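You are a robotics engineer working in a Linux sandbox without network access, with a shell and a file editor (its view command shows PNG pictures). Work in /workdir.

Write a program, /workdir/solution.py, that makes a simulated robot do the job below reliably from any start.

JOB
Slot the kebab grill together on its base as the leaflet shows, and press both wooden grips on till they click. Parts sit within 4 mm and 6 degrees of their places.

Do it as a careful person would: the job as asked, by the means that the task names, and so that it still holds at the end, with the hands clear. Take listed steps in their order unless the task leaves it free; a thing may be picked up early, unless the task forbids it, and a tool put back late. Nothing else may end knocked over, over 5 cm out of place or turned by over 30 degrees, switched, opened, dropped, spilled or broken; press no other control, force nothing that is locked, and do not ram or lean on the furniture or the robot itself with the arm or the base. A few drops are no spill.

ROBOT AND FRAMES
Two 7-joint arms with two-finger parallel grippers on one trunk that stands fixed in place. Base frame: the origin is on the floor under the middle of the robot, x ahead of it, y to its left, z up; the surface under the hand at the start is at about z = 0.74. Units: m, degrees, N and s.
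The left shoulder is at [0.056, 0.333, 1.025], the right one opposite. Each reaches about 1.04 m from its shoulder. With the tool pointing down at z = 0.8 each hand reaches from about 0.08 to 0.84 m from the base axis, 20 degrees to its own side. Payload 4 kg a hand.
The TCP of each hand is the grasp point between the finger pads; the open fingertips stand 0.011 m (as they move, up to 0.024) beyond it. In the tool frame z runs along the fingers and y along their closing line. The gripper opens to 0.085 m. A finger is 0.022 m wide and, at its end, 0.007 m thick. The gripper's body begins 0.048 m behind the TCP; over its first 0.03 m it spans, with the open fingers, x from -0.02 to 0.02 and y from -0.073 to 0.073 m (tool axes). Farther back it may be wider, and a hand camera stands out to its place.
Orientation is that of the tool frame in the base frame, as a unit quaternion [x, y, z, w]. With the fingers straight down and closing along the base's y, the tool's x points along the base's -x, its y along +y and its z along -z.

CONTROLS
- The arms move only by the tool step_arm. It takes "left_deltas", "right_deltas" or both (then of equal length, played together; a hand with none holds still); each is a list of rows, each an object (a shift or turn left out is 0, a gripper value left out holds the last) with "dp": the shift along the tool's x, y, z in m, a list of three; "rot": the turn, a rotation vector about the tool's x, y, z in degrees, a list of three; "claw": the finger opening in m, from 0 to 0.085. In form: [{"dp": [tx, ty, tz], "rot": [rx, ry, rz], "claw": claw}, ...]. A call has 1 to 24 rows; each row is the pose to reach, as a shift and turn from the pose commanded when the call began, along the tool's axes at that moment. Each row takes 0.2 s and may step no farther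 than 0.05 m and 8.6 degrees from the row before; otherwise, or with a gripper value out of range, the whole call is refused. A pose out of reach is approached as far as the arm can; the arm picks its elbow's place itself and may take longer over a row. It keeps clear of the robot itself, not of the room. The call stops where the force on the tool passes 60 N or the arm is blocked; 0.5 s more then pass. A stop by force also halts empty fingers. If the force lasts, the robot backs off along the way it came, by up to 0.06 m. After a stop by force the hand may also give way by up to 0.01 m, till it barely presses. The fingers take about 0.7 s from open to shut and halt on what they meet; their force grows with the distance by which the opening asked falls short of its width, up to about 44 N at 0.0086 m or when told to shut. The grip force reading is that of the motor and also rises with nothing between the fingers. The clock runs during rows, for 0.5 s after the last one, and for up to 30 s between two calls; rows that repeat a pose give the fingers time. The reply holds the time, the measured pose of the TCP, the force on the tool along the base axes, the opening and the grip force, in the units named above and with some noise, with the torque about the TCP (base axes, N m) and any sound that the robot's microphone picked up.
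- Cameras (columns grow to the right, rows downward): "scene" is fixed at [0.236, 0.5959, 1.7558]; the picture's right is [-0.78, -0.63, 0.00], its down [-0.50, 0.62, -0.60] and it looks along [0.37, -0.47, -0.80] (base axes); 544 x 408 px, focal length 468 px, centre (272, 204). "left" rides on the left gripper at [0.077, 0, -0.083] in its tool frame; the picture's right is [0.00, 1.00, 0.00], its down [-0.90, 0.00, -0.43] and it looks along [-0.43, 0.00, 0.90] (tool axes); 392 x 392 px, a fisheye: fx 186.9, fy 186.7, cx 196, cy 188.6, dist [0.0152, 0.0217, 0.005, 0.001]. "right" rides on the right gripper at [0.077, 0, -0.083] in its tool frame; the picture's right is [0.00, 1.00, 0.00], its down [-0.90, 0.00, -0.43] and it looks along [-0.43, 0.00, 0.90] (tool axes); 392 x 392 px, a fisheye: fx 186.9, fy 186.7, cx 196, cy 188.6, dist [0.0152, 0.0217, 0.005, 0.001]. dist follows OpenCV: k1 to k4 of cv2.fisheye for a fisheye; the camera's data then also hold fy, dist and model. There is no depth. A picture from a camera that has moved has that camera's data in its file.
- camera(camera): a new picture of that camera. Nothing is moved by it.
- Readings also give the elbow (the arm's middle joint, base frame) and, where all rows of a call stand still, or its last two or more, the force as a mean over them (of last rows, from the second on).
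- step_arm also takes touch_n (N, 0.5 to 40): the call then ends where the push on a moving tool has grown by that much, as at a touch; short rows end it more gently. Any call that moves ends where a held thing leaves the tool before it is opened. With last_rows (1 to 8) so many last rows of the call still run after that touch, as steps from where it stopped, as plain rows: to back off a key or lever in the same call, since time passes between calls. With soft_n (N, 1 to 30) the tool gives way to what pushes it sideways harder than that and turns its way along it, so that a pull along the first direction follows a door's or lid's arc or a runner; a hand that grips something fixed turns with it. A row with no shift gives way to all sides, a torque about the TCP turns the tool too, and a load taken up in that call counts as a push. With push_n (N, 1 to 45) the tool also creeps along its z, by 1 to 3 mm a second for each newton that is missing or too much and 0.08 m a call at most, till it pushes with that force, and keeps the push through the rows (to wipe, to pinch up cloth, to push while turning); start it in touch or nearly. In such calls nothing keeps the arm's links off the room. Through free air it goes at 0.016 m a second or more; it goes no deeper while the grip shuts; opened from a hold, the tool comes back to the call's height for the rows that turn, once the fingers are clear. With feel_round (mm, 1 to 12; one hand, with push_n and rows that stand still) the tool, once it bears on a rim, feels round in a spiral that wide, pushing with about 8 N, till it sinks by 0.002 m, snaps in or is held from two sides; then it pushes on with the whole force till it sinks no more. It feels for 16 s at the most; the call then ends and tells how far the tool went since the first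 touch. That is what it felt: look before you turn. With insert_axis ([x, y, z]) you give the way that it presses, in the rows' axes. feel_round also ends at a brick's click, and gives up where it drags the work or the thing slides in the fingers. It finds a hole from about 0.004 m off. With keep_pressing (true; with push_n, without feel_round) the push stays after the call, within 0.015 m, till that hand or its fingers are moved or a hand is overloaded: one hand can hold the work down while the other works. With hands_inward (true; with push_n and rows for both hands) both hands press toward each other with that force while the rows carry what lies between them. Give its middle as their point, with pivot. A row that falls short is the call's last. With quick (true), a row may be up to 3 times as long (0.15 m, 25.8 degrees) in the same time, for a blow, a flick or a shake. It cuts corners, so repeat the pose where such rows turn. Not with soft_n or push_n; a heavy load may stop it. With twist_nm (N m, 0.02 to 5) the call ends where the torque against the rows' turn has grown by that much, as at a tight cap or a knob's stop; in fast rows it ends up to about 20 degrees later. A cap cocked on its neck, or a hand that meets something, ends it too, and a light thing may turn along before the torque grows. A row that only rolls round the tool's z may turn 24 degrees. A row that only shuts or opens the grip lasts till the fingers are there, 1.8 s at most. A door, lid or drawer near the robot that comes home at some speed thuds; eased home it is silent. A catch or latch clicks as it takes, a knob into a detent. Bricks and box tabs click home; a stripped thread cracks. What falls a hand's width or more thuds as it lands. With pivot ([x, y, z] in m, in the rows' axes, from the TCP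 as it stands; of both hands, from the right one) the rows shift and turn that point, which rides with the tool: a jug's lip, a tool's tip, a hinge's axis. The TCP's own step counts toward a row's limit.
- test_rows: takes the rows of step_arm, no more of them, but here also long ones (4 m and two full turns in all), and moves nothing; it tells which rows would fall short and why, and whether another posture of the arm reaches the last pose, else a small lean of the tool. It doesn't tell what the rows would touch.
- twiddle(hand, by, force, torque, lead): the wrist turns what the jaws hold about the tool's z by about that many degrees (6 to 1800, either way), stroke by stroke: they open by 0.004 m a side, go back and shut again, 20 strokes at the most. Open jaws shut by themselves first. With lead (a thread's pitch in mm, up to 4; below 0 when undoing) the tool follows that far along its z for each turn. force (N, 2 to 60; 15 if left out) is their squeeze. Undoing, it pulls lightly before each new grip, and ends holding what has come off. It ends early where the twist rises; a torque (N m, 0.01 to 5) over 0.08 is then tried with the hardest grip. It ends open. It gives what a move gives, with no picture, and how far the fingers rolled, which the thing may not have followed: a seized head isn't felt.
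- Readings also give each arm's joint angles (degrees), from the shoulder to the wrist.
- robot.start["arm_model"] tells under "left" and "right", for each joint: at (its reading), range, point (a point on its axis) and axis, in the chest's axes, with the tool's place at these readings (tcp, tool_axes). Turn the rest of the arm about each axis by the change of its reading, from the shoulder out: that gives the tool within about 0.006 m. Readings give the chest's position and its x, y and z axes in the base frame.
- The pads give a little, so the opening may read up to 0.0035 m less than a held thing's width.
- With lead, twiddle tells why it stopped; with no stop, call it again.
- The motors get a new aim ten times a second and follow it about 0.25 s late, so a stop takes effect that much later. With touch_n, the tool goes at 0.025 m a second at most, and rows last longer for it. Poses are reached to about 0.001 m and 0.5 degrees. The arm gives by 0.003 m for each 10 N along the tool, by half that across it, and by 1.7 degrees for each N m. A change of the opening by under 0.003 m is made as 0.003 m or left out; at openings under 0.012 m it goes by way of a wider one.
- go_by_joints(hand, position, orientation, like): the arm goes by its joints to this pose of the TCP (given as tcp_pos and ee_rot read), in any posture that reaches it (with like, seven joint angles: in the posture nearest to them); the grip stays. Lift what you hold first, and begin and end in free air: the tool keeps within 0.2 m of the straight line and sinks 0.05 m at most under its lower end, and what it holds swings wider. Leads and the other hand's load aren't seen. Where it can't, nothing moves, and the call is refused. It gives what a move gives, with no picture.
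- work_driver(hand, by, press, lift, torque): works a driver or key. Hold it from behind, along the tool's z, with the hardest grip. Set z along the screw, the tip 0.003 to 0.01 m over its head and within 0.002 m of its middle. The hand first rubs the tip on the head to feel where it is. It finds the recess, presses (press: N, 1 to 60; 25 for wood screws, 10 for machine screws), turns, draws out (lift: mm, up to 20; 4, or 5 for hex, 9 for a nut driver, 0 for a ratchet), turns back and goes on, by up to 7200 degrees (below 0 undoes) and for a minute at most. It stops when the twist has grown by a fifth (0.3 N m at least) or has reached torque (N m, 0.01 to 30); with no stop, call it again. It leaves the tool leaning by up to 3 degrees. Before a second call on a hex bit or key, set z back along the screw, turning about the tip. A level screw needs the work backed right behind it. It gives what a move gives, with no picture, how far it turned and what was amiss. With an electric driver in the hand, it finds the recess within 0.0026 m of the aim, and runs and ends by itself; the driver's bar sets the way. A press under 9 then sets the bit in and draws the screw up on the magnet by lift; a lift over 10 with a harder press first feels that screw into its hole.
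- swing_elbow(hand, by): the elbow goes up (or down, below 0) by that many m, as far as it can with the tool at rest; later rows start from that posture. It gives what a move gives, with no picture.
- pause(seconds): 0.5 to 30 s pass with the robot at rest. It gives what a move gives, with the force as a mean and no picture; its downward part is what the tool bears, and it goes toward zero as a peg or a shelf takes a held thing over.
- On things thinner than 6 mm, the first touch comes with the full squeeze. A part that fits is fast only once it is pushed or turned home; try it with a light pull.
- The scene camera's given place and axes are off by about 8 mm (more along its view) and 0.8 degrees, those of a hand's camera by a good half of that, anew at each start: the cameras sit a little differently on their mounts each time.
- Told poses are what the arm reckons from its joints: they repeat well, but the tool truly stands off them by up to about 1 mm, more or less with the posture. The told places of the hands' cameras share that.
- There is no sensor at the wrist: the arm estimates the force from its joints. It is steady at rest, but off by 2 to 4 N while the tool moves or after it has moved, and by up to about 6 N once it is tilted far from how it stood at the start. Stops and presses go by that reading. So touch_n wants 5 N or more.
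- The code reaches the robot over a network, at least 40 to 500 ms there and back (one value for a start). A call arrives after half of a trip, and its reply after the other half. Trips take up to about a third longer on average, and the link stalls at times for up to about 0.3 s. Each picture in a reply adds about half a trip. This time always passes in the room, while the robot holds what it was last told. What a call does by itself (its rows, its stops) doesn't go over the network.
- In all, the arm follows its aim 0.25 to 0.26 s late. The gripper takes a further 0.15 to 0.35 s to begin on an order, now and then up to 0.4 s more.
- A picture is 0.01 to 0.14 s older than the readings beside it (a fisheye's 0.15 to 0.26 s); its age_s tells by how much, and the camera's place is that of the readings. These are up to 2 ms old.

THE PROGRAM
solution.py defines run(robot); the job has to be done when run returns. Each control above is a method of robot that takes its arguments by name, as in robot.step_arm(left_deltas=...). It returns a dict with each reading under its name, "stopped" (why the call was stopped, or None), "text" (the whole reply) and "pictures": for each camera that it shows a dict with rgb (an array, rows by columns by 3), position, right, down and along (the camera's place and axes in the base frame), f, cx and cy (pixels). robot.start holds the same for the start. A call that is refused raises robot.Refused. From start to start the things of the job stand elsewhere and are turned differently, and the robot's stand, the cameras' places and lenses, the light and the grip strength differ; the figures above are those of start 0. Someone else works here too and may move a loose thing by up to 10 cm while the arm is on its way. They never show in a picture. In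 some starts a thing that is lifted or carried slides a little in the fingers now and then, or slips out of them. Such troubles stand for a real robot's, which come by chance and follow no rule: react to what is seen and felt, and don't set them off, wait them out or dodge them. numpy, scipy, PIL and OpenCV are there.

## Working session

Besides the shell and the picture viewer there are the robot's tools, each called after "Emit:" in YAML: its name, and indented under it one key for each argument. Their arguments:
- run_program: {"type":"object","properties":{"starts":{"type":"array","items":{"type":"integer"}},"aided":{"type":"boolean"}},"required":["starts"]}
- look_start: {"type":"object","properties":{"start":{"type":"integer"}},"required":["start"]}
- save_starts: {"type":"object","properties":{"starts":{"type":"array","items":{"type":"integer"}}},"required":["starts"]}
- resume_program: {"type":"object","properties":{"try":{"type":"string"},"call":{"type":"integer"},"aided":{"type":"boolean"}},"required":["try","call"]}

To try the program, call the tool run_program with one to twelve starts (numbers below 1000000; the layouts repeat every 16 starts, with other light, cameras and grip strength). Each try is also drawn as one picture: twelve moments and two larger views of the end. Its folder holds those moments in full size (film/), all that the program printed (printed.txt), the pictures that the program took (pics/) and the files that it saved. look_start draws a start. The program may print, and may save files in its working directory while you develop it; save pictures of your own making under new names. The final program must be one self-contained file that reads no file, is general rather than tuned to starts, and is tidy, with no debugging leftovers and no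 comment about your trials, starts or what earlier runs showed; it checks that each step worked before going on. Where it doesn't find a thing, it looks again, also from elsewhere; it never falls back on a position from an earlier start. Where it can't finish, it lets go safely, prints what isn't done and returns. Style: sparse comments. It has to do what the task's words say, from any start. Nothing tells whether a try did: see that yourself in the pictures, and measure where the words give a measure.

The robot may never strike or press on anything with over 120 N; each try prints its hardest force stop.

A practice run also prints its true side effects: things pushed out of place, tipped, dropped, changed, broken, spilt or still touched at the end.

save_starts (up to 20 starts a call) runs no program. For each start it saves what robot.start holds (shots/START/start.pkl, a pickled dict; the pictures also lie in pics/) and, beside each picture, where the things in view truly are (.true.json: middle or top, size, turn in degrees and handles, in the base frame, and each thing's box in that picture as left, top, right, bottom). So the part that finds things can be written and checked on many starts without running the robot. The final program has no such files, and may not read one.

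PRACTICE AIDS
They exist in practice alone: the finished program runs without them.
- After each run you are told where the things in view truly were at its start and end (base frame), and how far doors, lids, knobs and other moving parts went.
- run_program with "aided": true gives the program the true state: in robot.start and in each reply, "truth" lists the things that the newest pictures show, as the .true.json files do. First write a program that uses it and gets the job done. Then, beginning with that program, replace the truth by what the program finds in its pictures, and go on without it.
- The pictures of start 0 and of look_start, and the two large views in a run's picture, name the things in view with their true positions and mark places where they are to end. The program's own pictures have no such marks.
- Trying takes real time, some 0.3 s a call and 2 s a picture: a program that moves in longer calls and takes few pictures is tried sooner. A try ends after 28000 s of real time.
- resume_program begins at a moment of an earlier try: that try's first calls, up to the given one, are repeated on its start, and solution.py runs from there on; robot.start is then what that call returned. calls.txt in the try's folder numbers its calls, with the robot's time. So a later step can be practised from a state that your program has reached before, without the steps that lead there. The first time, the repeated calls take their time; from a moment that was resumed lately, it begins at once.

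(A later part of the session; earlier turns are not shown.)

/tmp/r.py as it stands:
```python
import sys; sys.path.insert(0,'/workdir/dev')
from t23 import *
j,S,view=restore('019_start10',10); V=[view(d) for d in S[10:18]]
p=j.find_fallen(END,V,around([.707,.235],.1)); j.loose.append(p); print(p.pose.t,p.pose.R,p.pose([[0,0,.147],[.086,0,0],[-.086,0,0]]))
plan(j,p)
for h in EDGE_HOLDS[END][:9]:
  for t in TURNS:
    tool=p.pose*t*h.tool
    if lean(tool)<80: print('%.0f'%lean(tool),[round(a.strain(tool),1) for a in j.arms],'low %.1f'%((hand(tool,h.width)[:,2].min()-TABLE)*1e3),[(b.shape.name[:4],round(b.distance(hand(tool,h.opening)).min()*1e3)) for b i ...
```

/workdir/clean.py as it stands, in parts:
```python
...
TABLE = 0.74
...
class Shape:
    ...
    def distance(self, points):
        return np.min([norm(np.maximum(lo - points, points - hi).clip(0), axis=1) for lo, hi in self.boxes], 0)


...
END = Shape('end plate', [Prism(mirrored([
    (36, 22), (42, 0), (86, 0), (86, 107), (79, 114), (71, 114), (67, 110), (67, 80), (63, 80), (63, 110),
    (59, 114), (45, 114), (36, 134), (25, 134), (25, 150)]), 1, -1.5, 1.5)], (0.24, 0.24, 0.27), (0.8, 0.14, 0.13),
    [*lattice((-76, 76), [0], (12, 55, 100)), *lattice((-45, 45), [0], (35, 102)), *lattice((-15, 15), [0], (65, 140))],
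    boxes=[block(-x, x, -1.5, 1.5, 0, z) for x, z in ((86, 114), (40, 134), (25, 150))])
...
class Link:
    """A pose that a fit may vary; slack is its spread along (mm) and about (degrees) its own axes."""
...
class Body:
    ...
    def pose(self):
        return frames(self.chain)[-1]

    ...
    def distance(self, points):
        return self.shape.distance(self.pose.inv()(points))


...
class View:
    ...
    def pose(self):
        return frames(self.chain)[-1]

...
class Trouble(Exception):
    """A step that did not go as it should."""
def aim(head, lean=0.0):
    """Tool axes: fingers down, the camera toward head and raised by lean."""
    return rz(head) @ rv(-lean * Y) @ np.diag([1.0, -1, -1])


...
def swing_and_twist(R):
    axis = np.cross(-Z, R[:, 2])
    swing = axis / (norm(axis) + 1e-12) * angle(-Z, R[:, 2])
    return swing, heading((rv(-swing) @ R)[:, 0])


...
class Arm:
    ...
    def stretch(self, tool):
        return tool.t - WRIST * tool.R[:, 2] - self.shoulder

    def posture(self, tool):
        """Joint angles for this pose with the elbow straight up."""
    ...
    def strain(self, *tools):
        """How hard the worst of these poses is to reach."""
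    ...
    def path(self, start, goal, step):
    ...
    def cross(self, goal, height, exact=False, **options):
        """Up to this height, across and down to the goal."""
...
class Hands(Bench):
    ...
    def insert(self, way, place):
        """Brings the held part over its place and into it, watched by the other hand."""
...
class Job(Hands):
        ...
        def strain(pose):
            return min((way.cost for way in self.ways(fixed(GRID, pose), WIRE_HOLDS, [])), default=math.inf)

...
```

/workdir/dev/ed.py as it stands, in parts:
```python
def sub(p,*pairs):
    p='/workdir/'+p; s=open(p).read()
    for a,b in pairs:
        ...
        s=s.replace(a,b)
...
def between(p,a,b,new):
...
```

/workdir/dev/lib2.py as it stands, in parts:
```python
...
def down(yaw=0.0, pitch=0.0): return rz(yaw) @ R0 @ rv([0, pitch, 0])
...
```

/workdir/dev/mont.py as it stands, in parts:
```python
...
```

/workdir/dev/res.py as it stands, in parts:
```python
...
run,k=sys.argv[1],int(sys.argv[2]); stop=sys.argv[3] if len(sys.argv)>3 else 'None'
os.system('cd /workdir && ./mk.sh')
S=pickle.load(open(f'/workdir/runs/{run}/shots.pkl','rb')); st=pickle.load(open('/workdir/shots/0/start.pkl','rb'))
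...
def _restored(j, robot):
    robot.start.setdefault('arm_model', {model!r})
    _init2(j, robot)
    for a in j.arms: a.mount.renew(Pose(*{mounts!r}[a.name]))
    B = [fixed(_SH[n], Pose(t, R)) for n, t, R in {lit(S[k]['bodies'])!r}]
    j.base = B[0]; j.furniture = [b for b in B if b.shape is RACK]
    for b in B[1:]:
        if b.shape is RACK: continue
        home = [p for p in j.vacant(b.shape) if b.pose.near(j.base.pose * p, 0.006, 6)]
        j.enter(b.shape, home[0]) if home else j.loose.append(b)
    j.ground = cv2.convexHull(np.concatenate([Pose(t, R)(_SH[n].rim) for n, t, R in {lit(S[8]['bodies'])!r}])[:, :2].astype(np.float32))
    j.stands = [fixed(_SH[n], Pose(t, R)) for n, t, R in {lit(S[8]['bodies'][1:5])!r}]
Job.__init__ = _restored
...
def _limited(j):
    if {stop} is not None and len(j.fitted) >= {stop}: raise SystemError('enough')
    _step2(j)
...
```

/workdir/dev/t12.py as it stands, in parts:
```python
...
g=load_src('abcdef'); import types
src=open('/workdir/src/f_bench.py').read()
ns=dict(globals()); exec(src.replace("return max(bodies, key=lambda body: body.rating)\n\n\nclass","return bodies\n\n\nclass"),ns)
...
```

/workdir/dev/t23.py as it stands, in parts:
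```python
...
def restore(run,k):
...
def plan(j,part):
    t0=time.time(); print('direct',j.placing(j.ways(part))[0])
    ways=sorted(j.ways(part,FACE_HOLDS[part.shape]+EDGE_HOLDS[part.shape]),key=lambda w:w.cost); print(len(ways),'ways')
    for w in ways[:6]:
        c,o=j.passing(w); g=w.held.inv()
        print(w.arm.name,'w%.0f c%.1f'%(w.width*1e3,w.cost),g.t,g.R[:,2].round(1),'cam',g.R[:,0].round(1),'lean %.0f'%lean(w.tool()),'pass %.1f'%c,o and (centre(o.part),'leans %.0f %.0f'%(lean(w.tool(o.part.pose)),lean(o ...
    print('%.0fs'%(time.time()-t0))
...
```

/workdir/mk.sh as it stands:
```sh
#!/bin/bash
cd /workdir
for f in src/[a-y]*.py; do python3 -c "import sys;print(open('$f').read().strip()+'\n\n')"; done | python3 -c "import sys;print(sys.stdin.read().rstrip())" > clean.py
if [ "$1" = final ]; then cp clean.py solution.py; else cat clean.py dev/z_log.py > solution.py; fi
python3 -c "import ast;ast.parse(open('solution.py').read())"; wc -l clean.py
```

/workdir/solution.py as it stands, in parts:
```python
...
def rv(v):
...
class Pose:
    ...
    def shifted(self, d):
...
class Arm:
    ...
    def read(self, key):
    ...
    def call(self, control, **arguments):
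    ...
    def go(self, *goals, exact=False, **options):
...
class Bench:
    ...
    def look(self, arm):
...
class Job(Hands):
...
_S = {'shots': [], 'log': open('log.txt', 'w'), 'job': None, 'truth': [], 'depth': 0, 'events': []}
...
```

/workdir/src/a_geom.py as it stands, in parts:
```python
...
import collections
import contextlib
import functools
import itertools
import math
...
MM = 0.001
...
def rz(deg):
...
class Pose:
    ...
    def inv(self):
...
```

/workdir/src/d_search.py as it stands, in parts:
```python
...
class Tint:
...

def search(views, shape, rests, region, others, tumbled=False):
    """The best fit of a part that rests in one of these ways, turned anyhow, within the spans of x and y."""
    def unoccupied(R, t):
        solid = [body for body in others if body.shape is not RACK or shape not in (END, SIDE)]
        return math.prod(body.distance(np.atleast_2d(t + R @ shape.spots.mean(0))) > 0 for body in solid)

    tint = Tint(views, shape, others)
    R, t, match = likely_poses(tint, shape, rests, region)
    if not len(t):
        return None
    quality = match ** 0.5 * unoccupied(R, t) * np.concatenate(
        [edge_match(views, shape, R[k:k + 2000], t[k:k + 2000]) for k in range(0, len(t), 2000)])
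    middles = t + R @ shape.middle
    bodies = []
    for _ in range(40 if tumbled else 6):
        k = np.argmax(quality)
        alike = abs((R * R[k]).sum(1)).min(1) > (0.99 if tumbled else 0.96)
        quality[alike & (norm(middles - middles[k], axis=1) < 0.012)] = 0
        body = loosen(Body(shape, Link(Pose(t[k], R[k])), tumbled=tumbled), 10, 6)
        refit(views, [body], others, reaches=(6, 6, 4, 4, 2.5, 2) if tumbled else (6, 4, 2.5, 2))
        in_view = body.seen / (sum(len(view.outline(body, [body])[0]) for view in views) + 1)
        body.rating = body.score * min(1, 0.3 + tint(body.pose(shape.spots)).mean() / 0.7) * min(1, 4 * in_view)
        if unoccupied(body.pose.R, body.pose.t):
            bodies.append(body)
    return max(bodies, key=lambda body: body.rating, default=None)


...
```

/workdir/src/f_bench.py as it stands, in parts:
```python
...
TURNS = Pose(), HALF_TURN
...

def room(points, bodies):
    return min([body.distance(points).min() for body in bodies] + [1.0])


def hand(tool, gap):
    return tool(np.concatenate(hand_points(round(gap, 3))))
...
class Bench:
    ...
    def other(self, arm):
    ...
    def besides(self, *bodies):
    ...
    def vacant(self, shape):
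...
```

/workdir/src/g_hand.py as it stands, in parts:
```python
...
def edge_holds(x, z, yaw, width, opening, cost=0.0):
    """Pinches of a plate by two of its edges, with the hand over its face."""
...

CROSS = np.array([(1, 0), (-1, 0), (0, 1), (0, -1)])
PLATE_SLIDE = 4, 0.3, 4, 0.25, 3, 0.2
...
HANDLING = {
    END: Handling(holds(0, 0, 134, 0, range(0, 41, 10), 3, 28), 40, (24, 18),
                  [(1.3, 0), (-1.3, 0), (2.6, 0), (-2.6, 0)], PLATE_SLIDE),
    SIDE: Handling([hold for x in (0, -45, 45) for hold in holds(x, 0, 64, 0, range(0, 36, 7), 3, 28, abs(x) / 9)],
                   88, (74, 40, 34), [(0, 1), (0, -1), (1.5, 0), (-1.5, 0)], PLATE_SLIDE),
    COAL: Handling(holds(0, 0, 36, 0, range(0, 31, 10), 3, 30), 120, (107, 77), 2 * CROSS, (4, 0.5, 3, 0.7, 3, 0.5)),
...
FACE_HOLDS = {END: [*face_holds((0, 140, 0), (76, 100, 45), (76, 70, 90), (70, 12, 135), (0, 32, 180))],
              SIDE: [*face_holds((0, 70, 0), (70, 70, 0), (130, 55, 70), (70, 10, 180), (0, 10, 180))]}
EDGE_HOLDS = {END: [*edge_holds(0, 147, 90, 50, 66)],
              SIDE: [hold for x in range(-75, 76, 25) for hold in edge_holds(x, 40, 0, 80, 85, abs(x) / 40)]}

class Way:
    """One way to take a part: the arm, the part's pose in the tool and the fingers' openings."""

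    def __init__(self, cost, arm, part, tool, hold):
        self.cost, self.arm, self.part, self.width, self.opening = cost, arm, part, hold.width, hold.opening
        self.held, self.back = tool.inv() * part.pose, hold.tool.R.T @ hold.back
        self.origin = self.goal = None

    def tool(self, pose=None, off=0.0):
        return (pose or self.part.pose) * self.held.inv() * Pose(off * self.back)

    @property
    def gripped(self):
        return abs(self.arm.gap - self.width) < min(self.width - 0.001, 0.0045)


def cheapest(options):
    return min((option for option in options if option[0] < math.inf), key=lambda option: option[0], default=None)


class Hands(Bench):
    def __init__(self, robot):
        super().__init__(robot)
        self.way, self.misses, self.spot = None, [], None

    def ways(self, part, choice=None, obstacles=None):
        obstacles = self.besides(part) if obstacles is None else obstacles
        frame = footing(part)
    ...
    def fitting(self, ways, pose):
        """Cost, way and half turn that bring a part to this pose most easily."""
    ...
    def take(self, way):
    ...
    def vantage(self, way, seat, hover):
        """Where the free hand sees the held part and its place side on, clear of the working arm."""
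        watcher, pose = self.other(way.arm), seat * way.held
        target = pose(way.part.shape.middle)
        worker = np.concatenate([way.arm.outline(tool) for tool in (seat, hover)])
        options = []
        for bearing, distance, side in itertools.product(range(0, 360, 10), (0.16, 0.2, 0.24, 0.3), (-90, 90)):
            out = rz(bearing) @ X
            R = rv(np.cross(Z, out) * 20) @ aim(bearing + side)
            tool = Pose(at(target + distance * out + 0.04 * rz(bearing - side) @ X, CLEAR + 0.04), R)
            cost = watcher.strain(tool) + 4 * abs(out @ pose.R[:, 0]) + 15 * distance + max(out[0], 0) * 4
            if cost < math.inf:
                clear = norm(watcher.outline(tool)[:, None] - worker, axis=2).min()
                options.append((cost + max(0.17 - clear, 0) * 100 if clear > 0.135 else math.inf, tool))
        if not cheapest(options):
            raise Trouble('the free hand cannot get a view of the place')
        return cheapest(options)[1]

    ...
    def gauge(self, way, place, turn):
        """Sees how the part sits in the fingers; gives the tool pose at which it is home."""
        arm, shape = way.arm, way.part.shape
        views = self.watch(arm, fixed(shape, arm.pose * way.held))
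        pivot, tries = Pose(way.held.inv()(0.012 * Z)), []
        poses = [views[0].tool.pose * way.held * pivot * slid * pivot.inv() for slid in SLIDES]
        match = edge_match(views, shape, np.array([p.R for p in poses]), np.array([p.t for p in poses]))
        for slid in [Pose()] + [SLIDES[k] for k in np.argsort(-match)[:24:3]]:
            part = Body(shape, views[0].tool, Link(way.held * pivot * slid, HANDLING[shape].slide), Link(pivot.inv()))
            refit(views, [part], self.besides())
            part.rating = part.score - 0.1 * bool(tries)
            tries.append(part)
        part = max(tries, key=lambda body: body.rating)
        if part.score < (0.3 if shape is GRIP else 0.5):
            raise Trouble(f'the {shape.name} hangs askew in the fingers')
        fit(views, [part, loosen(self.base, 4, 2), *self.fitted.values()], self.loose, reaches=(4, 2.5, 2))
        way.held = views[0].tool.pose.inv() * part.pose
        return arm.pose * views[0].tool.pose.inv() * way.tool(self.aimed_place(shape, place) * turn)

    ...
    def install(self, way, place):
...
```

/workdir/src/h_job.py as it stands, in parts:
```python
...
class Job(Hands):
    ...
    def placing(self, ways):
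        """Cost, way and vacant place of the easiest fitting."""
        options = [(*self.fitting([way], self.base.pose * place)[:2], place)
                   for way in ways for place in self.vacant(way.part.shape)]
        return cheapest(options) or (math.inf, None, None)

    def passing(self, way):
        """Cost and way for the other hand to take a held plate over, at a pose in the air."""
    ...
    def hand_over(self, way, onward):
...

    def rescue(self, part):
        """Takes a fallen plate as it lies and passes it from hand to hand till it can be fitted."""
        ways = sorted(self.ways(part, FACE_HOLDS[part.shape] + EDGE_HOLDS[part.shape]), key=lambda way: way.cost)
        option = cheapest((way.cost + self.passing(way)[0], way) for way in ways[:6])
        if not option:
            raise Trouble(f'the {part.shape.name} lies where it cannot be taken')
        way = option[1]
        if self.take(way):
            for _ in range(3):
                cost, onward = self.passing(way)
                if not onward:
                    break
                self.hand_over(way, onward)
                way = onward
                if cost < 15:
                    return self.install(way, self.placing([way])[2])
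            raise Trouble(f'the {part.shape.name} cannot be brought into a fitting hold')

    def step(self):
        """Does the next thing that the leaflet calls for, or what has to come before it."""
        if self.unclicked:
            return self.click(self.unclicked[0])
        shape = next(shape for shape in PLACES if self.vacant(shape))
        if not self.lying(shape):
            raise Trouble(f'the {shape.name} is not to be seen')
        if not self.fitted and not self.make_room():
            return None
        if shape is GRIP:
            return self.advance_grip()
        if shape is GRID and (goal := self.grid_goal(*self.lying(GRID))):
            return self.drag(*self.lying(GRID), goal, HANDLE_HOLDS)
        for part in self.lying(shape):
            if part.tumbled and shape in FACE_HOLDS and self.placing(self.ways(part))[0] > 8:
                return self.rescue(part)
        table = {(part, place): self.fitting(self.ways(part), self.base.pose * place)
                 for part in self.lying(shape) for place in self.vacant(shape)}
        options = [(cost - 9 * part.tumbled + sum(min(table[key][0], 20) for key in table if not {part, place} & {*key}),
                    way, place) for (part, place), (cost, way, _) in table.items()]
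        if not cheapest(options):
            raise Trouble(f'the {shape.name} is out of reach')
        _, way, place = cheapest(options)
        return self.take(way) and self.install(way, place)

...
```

View /workdir/v/m.png

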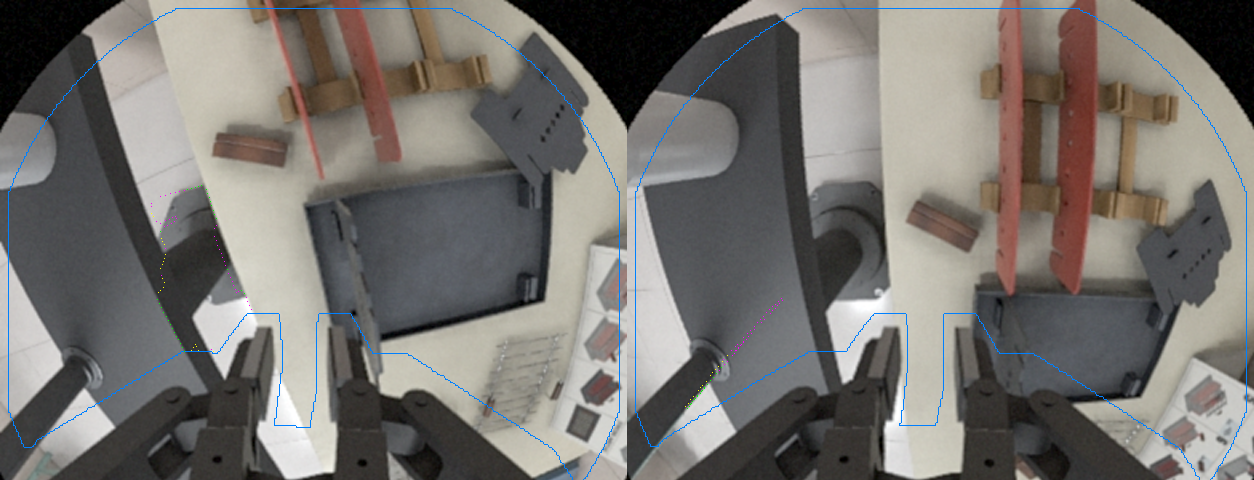

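```bash
cd /workdir && python3 - <<'E'
import sys; sys.path.insert(0,'dev')
from ed import *
sub('src/d_search.py',('''        if unoccupied(body.pose.R, body.pose.t):
''','''        points = body.pose(shape.hull)
        if unoccupied(body.pose.R, body.pose.t) and min(abs(points[:, 2].min() - TABLE), room(points, others)) < 0.02:
'''),
('''def search(views''','''def room(points, bodies):
    return min([body.distance(points).min() for body in bodies] + [1.0])


def search(views'''))
sub('src/f_bench.py',('''def room(points, bodies):
    return min([body.distance(points).min() for body in bodies] + [1.0])


''',''))
sub('dev/res.py',("    j.stands","    j.spot = np.array({spot})\n    j.stands"),("os.system","spot=sys.argv[4]\nos.system"),("if {stop} is not None and len","if len"))
E
python3 dev/res.py 019_start20 18 2 "[0.5875,0.1558,1]"; export OMP_NUM_THREADS=1; python3 /tmp/r.py
```

```text
1616 clean.py
[0.773 0.206 0.743] [[ 0.415 -0.234 -0.879]
 [ 0.91   0.105  0.401]
 [-0.001 -0.967  0.257]] [[0.644 0.265 0.781]
 [0.809 0.284 0.743]
 [0.737 0.128 0.743]]
direct inf
0 ways
0s
15 [0.0, inf] low 35.5 [('rack', 3)]
15 [0.0, inf] low 31.1 [('rack', 0)]
15 [0.0, inf] low 25.4 [('rack', 0)]
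35 [inf, inf] low 32.4 [('rack', 3)]
35 [inf, inf] low 28.7 [('rack', 0)]
35 [inf, inf] low 23.8 [('rack', 0)]
5 [0.0, inf] low 37.3 [('end ', 7), ('rack', 3)]
5 [0.0, inf] low 32.8 [('end ', 7), ('rack', 0)]
5 [0.0, inf] low 26.8 [('end ', 7), ('rack', 0)]
```

Emit:
resume_program:
  try: "019_start20"
  call: 140
  aided: true

```text
start 20: the program ran to its end; ended at 1015 s after 391 calls; force stops 0; side effects: none; picture: runs/021_start20/film.png
truly, at the start (base frame, m): grill base middle [0.525, 0.031, 0.758], turned 177.0 degrees; grill end plate middle [0.532, 0.29, 0.827], turned 0.0 degrees; grill end plate middle [0.596, 0.29, 0.827], turned 0.0 degrees; grill side plate middle [0.404, 0.29, 0.792], turned -90.0 degrees; grill side plate middle [0.468, 0.29, 0.792], turned -90.0 degrees; charcoal plate middle [0.438, -0.432, 0.761], turned -87.0 degrees; wire grid middle [0.659, -0.253, 0.759], turned -101.0 degrees; wooden grip middle [0.345, 0.198, 0.751], turned 62.0 degrees; wooden grip middle [0.501, -0.248, 0.751], turned 35.0 degrees
truly, at the end (base frame, m): grill base middle [0.525, 0.031, 0.758], turned 177.0 degrees; grill end plate middle [0.584, -0.013, 0.772], turned -61.0 degrees; grill end plate middle [0.41, 0.037, 0.827], turned 177.0 degrees; grill side plate middle [0.404, 0.29, 0.792], turned -90.0 degrees; grill side plate middle [0.468, 0.29, 0.792], turned -90.0 degrees; charcoal plate middle [0.438, -0.432, 0.761], turned -87.0 degrees; wire grid middle [0.659, -0.253, 0.759], turned -101.0 degrees; wooden grip middle [0.345, 0.198, 0.751], turned 62.0 degrees; wooden grip middle [0.501, -0.248, 0.751], turned 35.0 degrees
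Setback: the part slipped out of the fingers
Setback: the end plate is not to be seen
Setback: the end plate is not to be seen
Setback: the end plate is not to be seen
Setback: the end plate is not to be seen
Setback: the end plate is not where it was
Not done: end plate not fitted, side plate not fitted, side plate not fitted, charcoal plate not fitted, wire grid not fitted, wooden grip not fitted, wooden grip not fitted
```

```bash
cd /workdir && grep -v "track \[., ., .\]\|  side\|  wood\|  wire\|  char" runs/021_start20/log.txt | head -24 | cut -c1-260; grep fallen runs/021_start20/log.txt; python3 dev/mont.py runs/021_start20/shots.pkl "[8,9,10,11,12,13,14,16]" 4 1.0 0.7
```

```text
 348.6  tour 0
 348.6  >review  
 348.6    find end plate None
 348.6   fallen end plate ('end [0.686 0.175 0.764] y36', '0.78', True, 'err [-0.1  0.8  1.6] t85/84')
 348.6     base[0.525 0.032 0.758] y-3 0.96 err [-0.2  1.3  0.1] t0/0
 348.6     end [0.41  0.038 0.827] y87 0.63 err [0.  0.6 0.1] t0/0
 348.6     end [0.686 0.175 0.764] y36 0.78 err [-0.1  0.8  1.6] t85/84
 348.6  >rescue end [0.686 0.175 0.764] y36
 386.4    track [8] end [0.686 0.175 0.763] y36 end  0.75/120 err [0.1 0.9 0.9] t85/84
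 394.5    track [9] end [0.685 0.176 0.763] y36 end  0.73/225 err [-0.6  1.6  0.9] t85/85
 394.5    track [8, 9] end [0.686 0.175 0.763] y36 end  0.74/345 err [-0.4  1.4  1.1] t85/85
 407.7   <take left end [0.686 0.175 0.763] y36 w50  lean27 c1.9 gap 0.05 force 25.3 span 0.626 [   6.   60.   -2.   64.  -30.   48. -116.]
 407.7   >hand_over left end [0.686 0.175 0.763] y36 w50  lean27 c1.9 right end [0.48  0.05  0.999] y0 w3  lean25 c0.0
 415.1      * left [0.5958 0.0785 1.067 ] F [-0.3  2.1 -1.2] gap 0.0407 ['heard: thud', 'stopped in row 18 (left hand): the held thing left the tool; the commanded pose is now the measured one'] [-13.  36. -20.  82. -51.  66. -87.]
 415.1    TROUBLE in hand_over the part slipped out of the fingers
 415.1   TROUBLE in rescue the part slipped out of the fingers
 415.1  SETBACK Trouble('the part slipped out of the fingers') [('grill base', [0.525, 0.031, 0.758], 177.0, 0), (' end plate', [0.584, -0.013, 0.772], -61.0, 80), (' end plate', [0.41, 0.037, 0.827], 177.0, 0), ('side plate', [0.404, 0.29, 0.792], -90.0, 0), 
 415.1  >let_go
 524.8  tour 10
 524.8  >review  
 524.8   track [10, 11, 12] base[0.525 0.032 0.758] y-3 base 0.82/675 end  0.71/239 err [-0.   0.8 -0.4] t0/0 play [-0.4  0.3  0.  -0.  -0.   0.1]
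 524.8   track [10, 11, 12] side[0.404 0.291 0.792] y90 side 0.81/458 err [0.3 0.9 0.3] t0/1
 524.8   track [10, 11, 12] side[0.469 0.291 0.792] y90 side 0.84/494 err [0.7 0.7 0.5] t0/0
 524.8   track [10, 11, 12] wire[ 0.659 -0.252  0.759] y169 wire 0.74/434 err [-0.1  1.4 -0.4] t0/0
 348.6   fallen end plate ('end [0.686 0.175 0.764] y36', '0.78', True, 'err [-0.1  0.8  1.6] t85/84')
 524.8   fallen end plate None
 641.3   fallen end plate None
 755.3   fallen end plate None
 867.3   fallen end plate None
 981.0   fallen end plate ('end [ 0.259 -0.101  0.832] y63', '0.92', True, 'err [-150.5 -138.3    5. ] t0/55')
```

View /workdir/v/m.png

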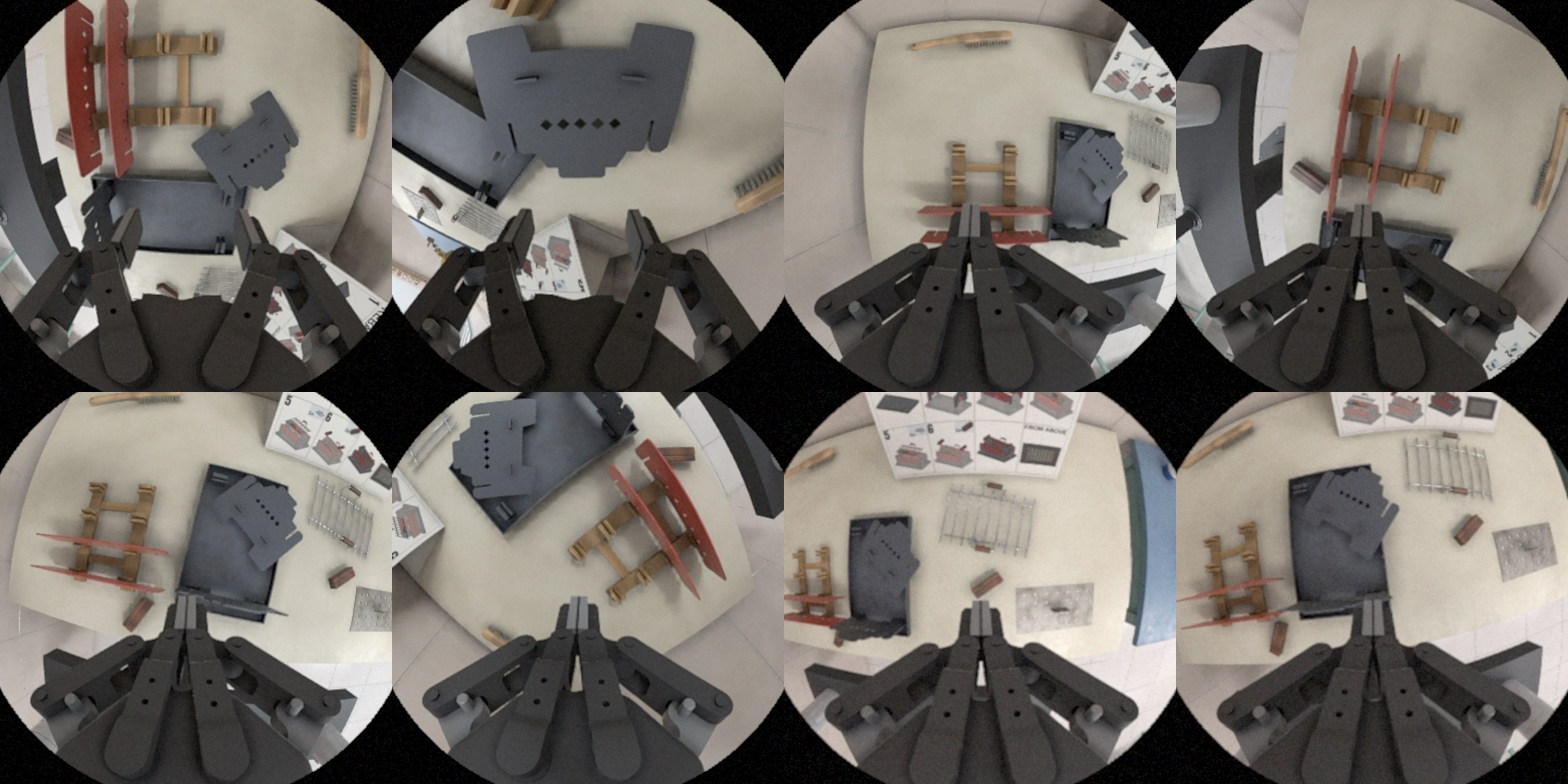

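```bash
cd /workdir && grep -n " 40[5-9]\.[0-9] s\| 41[0-5]\.[0-9] s" runs/021_start20/calls.txt; python3 dev/res.py 019_start20 18 2 "[0.5875,0.1558,1]"; cat >> solution.py <<'E'
def run(robot):
    j = Job(robot); a = j.arms[0]
    def note(t): j.look(a); print(t, a.pose.t, 'gap', a.gap, 'F', a.read('ft_force'), 'T', a.read('ft_torque'), [(x['centre'], x['tilt']) for x in _S['truth'] if 'end' in x['name'] and x['centre'][0] > 0.45])
    try:
        note('start')
        for d in (0.01, 0.015, 0.025, 0.05, 0.1):
            a.go(a.pose.shifted(d * Z), step=0.008); note('up')
        a.call('pause', seconds=3); note('wait')
        for k in range(3):
            a.go(a.pose.shifted(0.04 * Y * (-1) ** k), step=0.03); note('side')
        for k in range(3):
            a.go(a.pose * Pose(R=rv(-15 * Y)), step=0.03); note('turn')
    except Trouble as e: print(e)
    _pk.dump(_S['shots'], open('shots.pkl', 'wb'))
E
```

```text
216:216 405.5 s step_arm
217:217 406.5 s step_arm
218:218 407.7 s step_arm
219:219 411.1 s step_arm
220:220 415.1 s step_arm
221:221 415.3 s camera
1616 clean.py
```

Emit:
resume_program:
  try: "021_start20"
  call: 218
  aided: true

```text
start 20: the program ran to its end; ended at 432 s after 25 calls; force stops 0; side effects: mangal end0 is still touched; picture: runs/022_start20/film.png
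truly, at the start (base frame, m): grill base middle [0.525, 0.031, 0.758], turned 177.0 degrees; grill end plate middle [0.532, 0.29, 0.827], turned 0.0 degrees; grill end plate middle [0.596, 0.29, 0.827], turned 0.0 degrees; grill side plate middle [0.404, 0.29, 0.792], turned -90.0 degrees; grill side plate middle [0.468, 0.29, 0.792], turned -90.0 degrees; charcoal plate middle [0.438, -0.432, 0.761], turned -87.0 degrees; wire grid middle [0.659, -0.253, 0.759], turned -101.0 degrees; wooden grip middle [0.345, 0.198, 0.751], turned 62.0 degrees; wooden grip middle [0.501, -0.248, 0.751], turned 35.0 degrees
truly, at the end (base frame, m): grill base middle [0.525, 0.031, 0.758], turned 177.0 degrees; grill end plate middle [0.733, 0.138, 0.904], turned -51.0 degrees; grill end plate middle [0.41, 0.037, 0.827], turned 177.0 degrees; grill side plate middle [0.404, 0.29, 0.792], turned -90.0 degrees; grill side plate middle [0.468, 0.29, 0.792], turned -90.0 degrees; charcoal plate middle [0.438, -0.432, 0.761], turned -87.0 degrees; wire grid middle [0.659, -0.253, 0.759], turned -101.0 degrees; wooden grip middle [0.345, 0.198, 0.751], turned 62.0 degrees; wooden grip middle [0.501, -0.248, 0.751], turned 35.0 degrees; wire brush middle [0.9, 0.35, 0.76], turned -82.0 degrees; leaflet middle [0.876, -0.222, 0.873], turned -91.0 degrees
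start [0.7269 0.1246 0.7828] gap 0.05 F [ 0.6  1.9 -0.5] T [-0.36  0.27 -0.13] [([0.685, 0.175, 0.762], 85)]
up [0.7273 0.1243 0.7925] gap 0.05 F [-1.3  1.9 -5.9] T [-0.39 -0.23  0.03] [([0.686, 0.174, 0.766], 80)]
up [0.7272 0.1247 0.8076] gap 0.05 F [ 0.7  1.7 -3.1] T [-0.16 -0.04 -0.14] [([0.686, 0.173, 0.774], 74)]
up [0.7271 0.1242 0.8328] gap 0.05 F [ 1.1  3.8 -5.8] T [-0.53 -0.19 -0.26] [([0.688, 0.167, 0.786], 62)]
up [0.7273 0.1249 0.8822] gap 0.05 F [ 1.4  2.5 -5.2] T [-0.34  0.06 -0.29] [([0.698, 0.149, 0.811], 36)]
up [0.7271 0.1239 0.9821] gap 0.05 F [-0.1  1.9 -7.7] T [-0.47 -0.18 -0.01] [([0.713, 0.124, 0.899], 10)]
wait [0.7271 0.1239 0.9818] gap 0.05 F [ 0.   1.9 -7.7] T [-0.45 -0.17 -0.02] [([0.713, 0.124, 0.899], 10)]
side [0.7263 0.1642 0.9825] gap 0.05 F [-2.4  0.4 -6.7] T [-0.1  -0.53  0.1 ] [([0.712, 0.164, 0.9], 10)]
side [0.7264 0.1243 0.982 ] gap 0.05 F [ 0.7  0.8 -5.1] T [-0.13  0.09 -0.09] [([0.712, 0.124, 0.899], 10)]
side [0.7268 0.1638 0.9817] gap 0.05 F [-0.3  3.1 -4.4] T [-0.31 -0.09 -0.01] [([0.713, 0.163, 0.899], 10)]
turn [0.7272 0.1649 0.9822] gap 0.05 F [-0.1  1.2 -4.3] T [ 0.    0.02 -0.01] [([0.726, 0.147, 0.9], 11)]
turn [0.7266 0.1641 0.9823] gap 0.05 F [-0.3  1.4 -6.3] T [-0.1  -0.18  0.01] [([0.73, 0.141, 0.902], 13)]
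turn [0.7268 0.164  0.9821] gap 0.05 F [-0.6  3.1 -8.3] T [-0.36 -0.25 -0.19] [([0.733, 0.138, 0.904], 13)]
```

```bash
cd /workdir && python3 - <<'E'
import pickle; print(len(pickle.load(open('runs/022_start20/shots.pkl','rb'))))
E
python3 dev/mont.py runs/022_start20/shots.pkl "[0,1,2,3,4,5,-2,-1]" 4 0.9 0.7
```

```text
13
```

View /workdir/v/m.png

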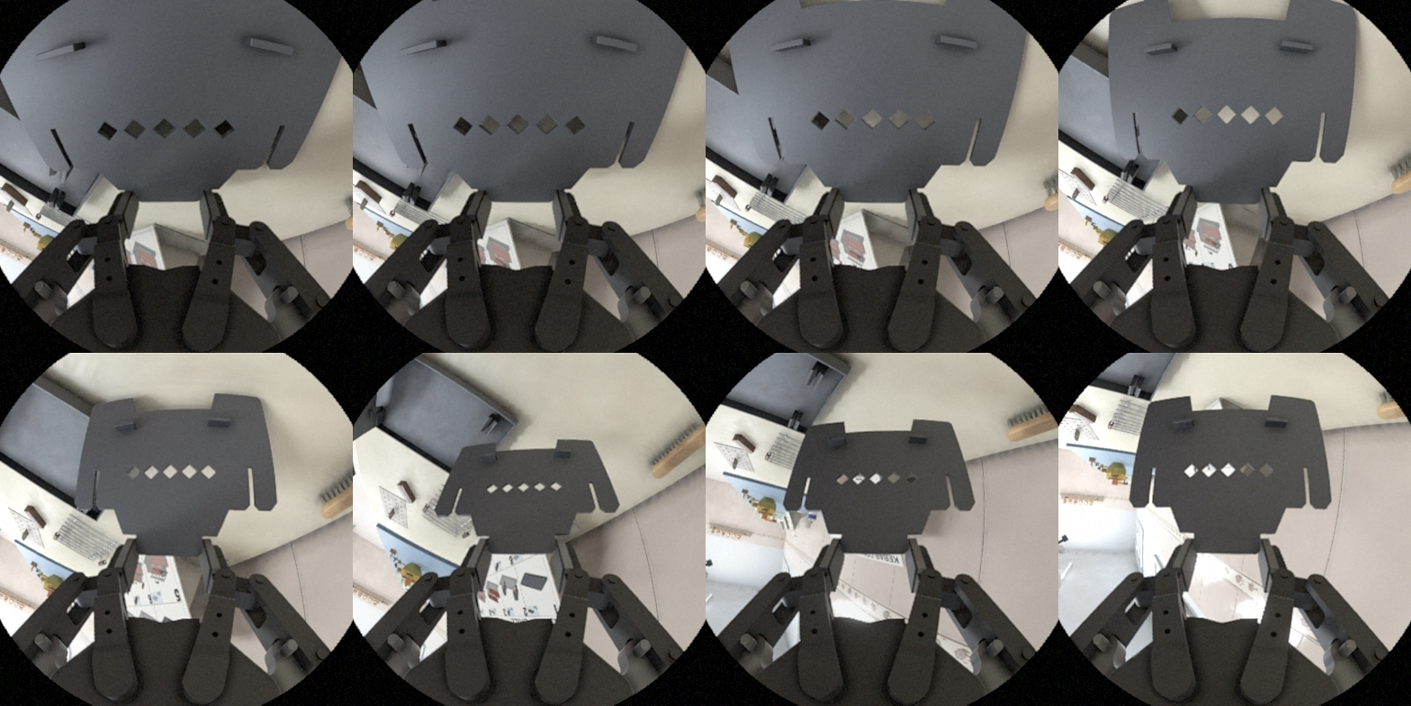

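```bash
cd /workdir && python3 - <<'E'
import sys; sys.path.insert(0,'dev')
from ed import *
sub('src/a_geom.py',("import contextlib\n","import contextlib\nimport copy\n"))
sub('src/g_hand.py',
('''    @property
    def gripped(self):''','''    @property
    def swings(self):
        return self.part.shape is END and self.width > 0.01

    def hanging(self, leans=range(-40, 41, 10)):
        """The ways this one can become: an end plate that is pinched by its tab's edges swings down."""
        if not self.swings:
            return [self]
        ways = [copy.copy(self) for _ in leans]
        for way, lean in zip(ways, leans):
            way.held = Pose(self.held(TAB), aim(90, lean).T) * Pose(-TAB)
            way.cost, way.back = self.cost + abs(lean) / 20, -Z
        return ways

    @property
    def gripped(self):'''),
("CROSS = np.array","TAB = 142 * MM * Z\nCROSS = np.array"),
("hold for x in range(-75, 76, 25) for hold in edge_holds(x, 40, 0, 80, 85, abs(x) / 40)","hold for x in (0, -10, 10) for hold in edge_holds(x, 40, 0, 80, 85, abs(x) / 10)"),
("4 * abs(out @ pose.R[:, 0])","4 * abs(np.cross(out, seat.R[:, 1])[2])"),
('''        watcher, pose = self.other(way.arm), seat * way.held
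        target = pose(way.part.shape.middle)
''','''        watcher, target = self.other(way.arm), (seat * way.held)(way.part.shape.middle)
'''),
('''        pivot, tries = Pose(way.held.inv()(0.012 * Z)), []
''','''        pivot, tries = Pose(TAB, rz(90)) if way.swings else Pose(way.held.inv()(0.012 * Z)), []
        slack = (3, 1, 3, 2, 4, 2) if way.swings else HANDLING[shape].slide
'''),
("Link(way.held * pivot * slid, HANDLING[shape].slide)","Link(way.held * pivot * slid, slack)"),
)
between('src/h_job.py','    def rescue(self, part):','    def step(self):','''    def rescue(self, part):
        """Takes a fallen plate as it lies and, if need be, passes it from hand to hand till it can be fitted."""
        ways = sorted(self.ways(part, FACE_HOLDS[part.shape] + EDGE_HOLDS[part.shape]), key=lambda way: way.cost)
        options = []
        for way in ways[:6]:
            cost = self.placing(way.hanging())[0]
            options.append((cost if cost < 12 else way.cost + 6 + self.passing(way.hanging([0])[0])[0], way))
        if not cheapest(options):
            raise Trouble(f'the {part.shape.name} lies where it cannot be taken')
        way = cheapest(options)[1]
        if not self.take(way):
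            return None
        if way.swings:
            self.loose.remove(part)
            way.arm.go(Pose(way.arm.pose.t + 0.16 * Z, aim(swing_and_twist(way.arm.pose.R)[1])), step=0.008)
        for _ in range(3):
            cost, fitter, place = self.placing(way.hanging())
            if cost < 12:
                self.way = fitter
                return self.install(fitter, place)
            self.way = giving = way.hanging([0])[0]
            way = self.passing(giving)[1]
            if not way:
                break
            self.hand_over(giving, way)
        raise Trouble(f'the {part.shape.name} cannot be brought into a fitting hold')

''')
sub('src/h_job.py',('''        options = [(*self.fitting([way], self.base.pose * place)[:2], place)
                   for way in ways for place in self.vacant(way.part.shape)]
''','''        options = [(*self.fitting([way], self.base.pose * place)[:2], place)
                   for way in ways if way.held.R[2, 2] < -0.6 for place in self.vacant(way.part.shape)]
'''))
sub('dev/t23.py',("c,o=j.passing(w); g=w.held.inv()","print('hang %.1f'%j.placing(w.hanging())[0],end=' '); w0=w; w=w.hanging([0])[0]; c,o=j.passing(w); g=w0.held.inv()"))
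E
python3 dev/res.py 019_start20 18 2 "[0.5875,0.1558,1]"; export OMP_NUM_THREADS=1; python3 dev/t23.py 019_start20 18 END | cut -c1-250
```

```text
1641 clean.py
[([0.686, 0.174, 0.762], 85)]
(array([0.686, 0.175, 0.763]), 84.43552189372109, np.float64(0.8173598553345389), np.float64(0.8173598553345389)) 16s
direct inf
12 ways
hang 2.0 left w50 c1.9 [-0.     0.008  0.144] [-0.  -0.9  0.3] cam [ 0.  -0.3 -0.9] lean 84 pass 16.1 (array([0.48 , 0.05 , 1.005]), 'leans 0 45', array([ 33.,  27.,   0.,  65.,   0.,  88., 117.]), array([ 12.,  42.,   0.,  65., -42.,  90., -66.]), a
hang 2.4 left w50 c1.9 [-0.     0.008  0.144] [-0.  -0.9  0.3] cam [-0.   0.3  0.9] lean 84 pass 16.1 (array([0.48 , 0.05 , 1.005]), 'leans 0 45', array([ 34.,  27.,   0.,  66.,   0.,  88., 116.]), array([ 12.,  42.,   0.,  65., -42.,  90., -66.]), a
hang 2.4 left w50 c2.1 [-0.     0.014  0.142] [-0.  -0.9  0.3] cam [ 0.  -0.3 -0.9] lean 84 pass 16.1 (array([0.48 , 0.05 , 1.005]), 'leans 0 45', array([ 33.,  27.,   0.,  64.,   0.,  89., 117.]), array([ 12.,  42.,   0.,  65., -42.,  90., -66.]), a
hang 2.6 left w50 c2.1 [0.    0.014 0.142] [-0.  -0.9  0.3] cam [-0.   0.3  0.9] lean 84 pass 16.1 (array([0.48 , 0.05 , 1.005]), 'leans 0 45', array([ 34.,  27.,   0.,  65.,   0.,  89., 116.]), array([ 12.,  42.,   0.,  65., -42.,  90., -66.]), arra
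hang 3.8 left w50 c3.3 [-0.     0.018  0.141] [-0.  -0.9  0.3] cam [ 0.  -0.3 -0.9] lean 84 pass 16.1 (array([0.48 , 0.05 , 1.005]), 'leans 0 45', array([ 33.,  27.,   0.,  63.,   0.,  90., 117.]), array([ 12.,  42.,   0.,  65., -42.,  90., -66.]), a
hang 3.8 left w50 c3.3 [0.    0.018 0.141] [-0.  -0.9  0.3] cam [-0.   0.3  0.9] lean 84 pass 16.1 (array([0.48 , 0.05 , 1.005]), 'leans 0 45', array([ 34.,  27.,   0.,  64.,   0.,  90., 116.]), array([ 12.,  42.,   0.,  65., -42.,  90., -66.]), arra
7s
```

Emit:
resume_program:
  try: "019_start20"
  call: 140
  aided: true

```text
start 20: the program ran to its end; ended at 1037 s after 397 calls; force stops 0; side effects: none; picture: runs/023_start20/film.png
truly, at the start (base frame, m): grill base middle [0.525, 0.031, 0.758], turned 177.0 degrees; grill end plate middle [0.532, 0.29, 0.827], turned 0.0 degrees; grill end plate middle [0.596, 0.29, 0.827], turned 0.0 degrees; grill side plate middle [0.404, 0.29, 0.792], turned -90.0 degrees; grill side plate middle [0.468, 0.29, 0.792], turned -90.0 degrees; charcoal plate middle [0.438, -0.432, 0.761], turned -87.0 degrees; wire grid middle [0.659, -0.253, 0.759], turned -101.0 degrees; wooden grip middle [0.345, 0.198, 0.751], turned 62.0 degrees; wooden grip middle [0.501, -0.248, 0.751], turned 35.0 degrees
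truly, at the end (base frame, m): grill base middle [0.525, 0.031, 0.758], turned 177.0 degrees; grill end plate middle [0.748, 0.074, 0.76], turned 40.0 degrees; grill end plate middle [0.41, 0.037, 0.827], turned 177.0 degrees; grill side plate middle [0.404, 0.29, 0.792], turned -90.0 degrees; grill side plate middle [0.468, 0.29, 0.792], turned -90.0 degrees; charcoal plate middle [0.438, -0.432, 0.761], turned -87.0 degrees; wire grid middle [0.659, -0.253, 0.759], turned -101.0 degrees; wooden grip middle [0.345, 0.198, 0.751], turned 62.0 degrees; wooden grip middle [0.501, -0.248, 0.751], turned 35.0 degrees
Setback: the grill is out of reach
Setback: the end plate lies where it cannot be taken
Setback: the end plate lies where it cannot be taken
Setback: the end plate lies where it cannot be taken
Setback: the end plate lies where it cannot be taken
Setback: the end plate lies where it cannot be taken
Not done: end plate not fitted, side plate not fitted, side plate not fitted, charcoal plate not fitted, wire grid not fitted, wooden grip not fitted, wooden grip not fitted
```

```bash
cd /workdir && sed -n '/rescue/,$p' runs/023_start20/log.txt | head -24 | cut -c1-300
```

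```text
 350.5  >rescue end [0.686 0.175 0.763] y36
 380.9    track [8] end [0.686 0.175 0.763] y36 end  0.75/123 err [-0.2  1.2  1.1] t85/84
 388.8    track [9] end [0.686 0.176 0.763] y36 end  0.76/221 err [-0.4  1.9  1.1] t85/85
 388.8    track [8, 9] end [0.686 0.176 0.763] y36 end  0.77/343 err [-0.3  1.7  1.2] t85/85
 398.6   <take left end [0.686 0.176 0.763] y36 w50  lean27 c1.7 gap 0.05 force 24.9 span 0.629 [   6.   61.   -2.   63.  -30.   48. -116.]
 403.6   >install left end [0.686 0.176 0.763] y36 w50  lean85 c1.7 P[0.115 0.    0.012] y90
 412.1    <vantage P[ 0.6   -0.134  0.97 ] y-0 cpu 0
 424.3     track [10, 11] base[0.526 0.033 0.758] y-3 base 0.72/129 end  0.52/29 err [1.  1.8 0.2] t0/0 play [ 0.1  0.1  0.  -0.3  0.  -0. ]
 424.3    gauge #10 off [ -1.5 -38.  -29. ] [-10.33   0.22  -1.99] slid [   0.1 -147.2  162.6] [-99.9   1.4   1.4] end  0.64/197 base 0.71/130 end  0.50/30 err [1.5 0.6 1.1] t10/10
 424.3    TROUBLE in install the grill is out of reach
 424.3   TROUBLE in rescue the grill is out of reach
 424.3  SETBACK Trouble('the grill is out of reach') [('grill base', [0.525, 0.031, 0.758], 177.0, 0), (' end plate', [0.658, 0.025, 0.861], 179.0, 10), (' end plate', [0.41, 0.037, 0.827], 177.0, 0), ('side plate', [0.404, 0.29, 0.792], -90.0, 0), ('side plate', [0.468, 0.29, 0.792], -90.0, 0), ('c
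 424.3  >let_go
 440.8     * left [0.7275 0.1212 0.8287] F [ 0.3  1.1 -1.9] gap 0.0407 ['stopped in row 10 (left hand): the held thing left the tool; the commanded pose is now the measured one'] [   7.   57.   -0.   62.  -31.   53. -118.]
 551.0  tour 12
 551.0  >review  
 551.0   track [12, 13, 14] base[0.525 0.032 0.758] y-3 base 0.93/633 end  0.66/232 err [ 0.   1.2 -0.4] t0/0 play [-0.9  0.3  0.  -0.2 -0.   0.1]
 551.0   track [12, 13, 14] side[0.404 0.291 0.792] y90 side 0.80/458 err [0.2 0.7 0.4] t0/1
 551.0   track [12, 13, 14] side[0.469 0.291 0.792] y90 side 0.84/493 err [0.6 0.9 0.5] t0/0
 551.0   track [12, 13, 14] wire[ 0.659 -0.251  0.759] y169 wire 0.74/440 err [ 0.1  1.5 -0.3] t0/1
 551.0   track [12, 13, 14] char[ 0.437 -0.431  0.762] y93 char 0.99/337 err [-1.   1.3  0.6] t0/0
 551.0   track [12, 13, 14] wood[ 0.501 -0.247  0.751] y125 wood 0.98/158 err [0.1 0.7 0.3] t90/90
 551.0   track [12, 13, 14] wood[0.345 0.199 0.751] y152 wood 0.93/88 err [-0.1  1.2  0.5] t90/90
 551.0    find end plate None
```

```bash
cd /workdir && python3 dev/mont.py runs/023_start20/shots.pkl "[10,11,12,14]" 4 1.0 0.7; cat > /tmp/r.py <<'E'
import sys; sys.path.insert(0,'/workdir/dev')
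from t23 import *
j,S,view=restore(sys.argv[1],int(sys.argv[2]))
p=[b for b in j.loose if b.tumbled][0]; print(p.pose.t,p.pose.R,p.pose([[0,0,.147],[.086,0,0],[-.086,0,0]]))
for h in EDGE_HOLDS[p.shape][:18]:
  for t in TURNS:
    tool=p.pose*t*h.tool
    if lean(tool)<80: print('%.0f'%lean(tool),[round(a.strain(tool),1) for a in j.arms],[round(norm(a.stretch(tool)),3) for a in j.arms],j.arms[0].posture(tool).round(),'low %.1f'%((hand(tool,h.width)[:,2].min()-TABLE)*1e3),[(b.shape.name[:4],round(b.distance(hand(tool,h.opening)).min()*1e3)) for b in j.besides(p) if b.distance(hand(tool,h.opening)).min()<.02])
E
python3 /tmp/r.py 023_start20 20
```

```text
[0.797 0.019 0.761] [[ 0.74  -0.14  -0.658]
 [ 0.647 -0.119  0.753]
 [-0.184 -0.983  0.002]] [[ 0.701  0.129  0.761]
 [ 0.861  0.074  0.745]
 [ 0.734 -0.037  0.776]]
11 [np.float64(1.8), inf] [np.float64(0.708), np.float64(0.851)] [13. 72.  0. 32. -9. 83. 37.] low 12.3 [('base', 0)]
11 [np.float64(1.7), inf] [np.float64(0.707), np.float64(0.85)] [13. 72.  0. 32. -9. 82. 37.] low 7.9 [('base', 0)]
11 [np.float64(1.6), inf] [np.float64(0.706), np.float64(0.848)] [13. 72.  0. 33. -9. 82. 37.] low 2.0 [('base', 0)]
23 [inf, inf] [np.float64(0.798), np.float64(0.863)] [ 18.  87.   0.   0.   2. 115.  33.] low 8.8 [('base', 0)]
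23 [inf, inf] [np.float64(0.797), np.float64(0.862)] [ 18.  87.   0.   0.   2. 115.  33.] low 4.6 [('base', 0)]
23 [inf, inf] [np.float64(0.794), np.float64(0.86)] [ 18.  88.   0.   0.   2. 115.  33.] low -0.9 [('base', 0)]
22 [0.0, inf] [np.float64(0.617), np.float64(0.843)] [  7.  58.   0.  67. -28.  50.  57.] low 8.8 [('base', 0)]
22 [0.0, inf] [np.float64(0.617), np.float64(0.842)] [  8.  59.   0.  67. -28.  49.  57.] low 4.6 [('base', 0)]
22 [0.0, inf] [np.float64(0.617), np.float64(0.841)] [  8.  59.   0.  67. -28.  49.  57.] low -0.9 [('base', 0)]
11 [np.float64(2.9), inf] [np.float64(0.708), np.float64(0.851)] [  13.   72.    0.   32.   -9.   83. -143.] low 12.3 [('base', 0)]
11 [np.float64(2.8), inf] [np.float64(0.707), np.float64(0.85)] [  13.   72.    0.   32.   -9.   82. -143.] low 7.9 [('base', 0)]
11 [np.float64(2.7), inf] [np.float64(0.706), np.float64(0.848)] [  13.   72.    0.   33.   -9.   82. -143.] low 2.0 [('base', 0)]
22 [np.float64(0.2), inf] [np.float64(0.617), np.float64(0.843)] [   7.   58.    0.   67.  -28.   50. -123.] low 8.8 [('base', 0)]
22 [np.float64(0.2), inf] [np.float64(0.617), np.float64(0.842)] [   8.   59.    0.   67.  -28.   49. -123.] low 4.6 [('base', 0)]
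22 [np.float64(0.2), inf] [np.float64(0.617), np.float64(0.841)] [   8.   59.    0.   67.  -28.   49. -123.] low -0.9 [('base', 0)]
23 [inf, inf] [np.float64(0.798), np.float64(0.863)] [  18.   87.    0.    0.    2.  115. -147.] low 8.8 [('base', 0)]
23 [inf, inf] [np.float64(0.797), np.float64(0.862)] [  18.   87.    0.    0.    2.  115. -147.] low 4.6 [('base', 0)]
23 [inf, inf] [np.float64(0.794), np.float64(0.86)] [  18.   88.    0.    0.    2.  115. -147.] low -0.9 [('base', 0)]
```

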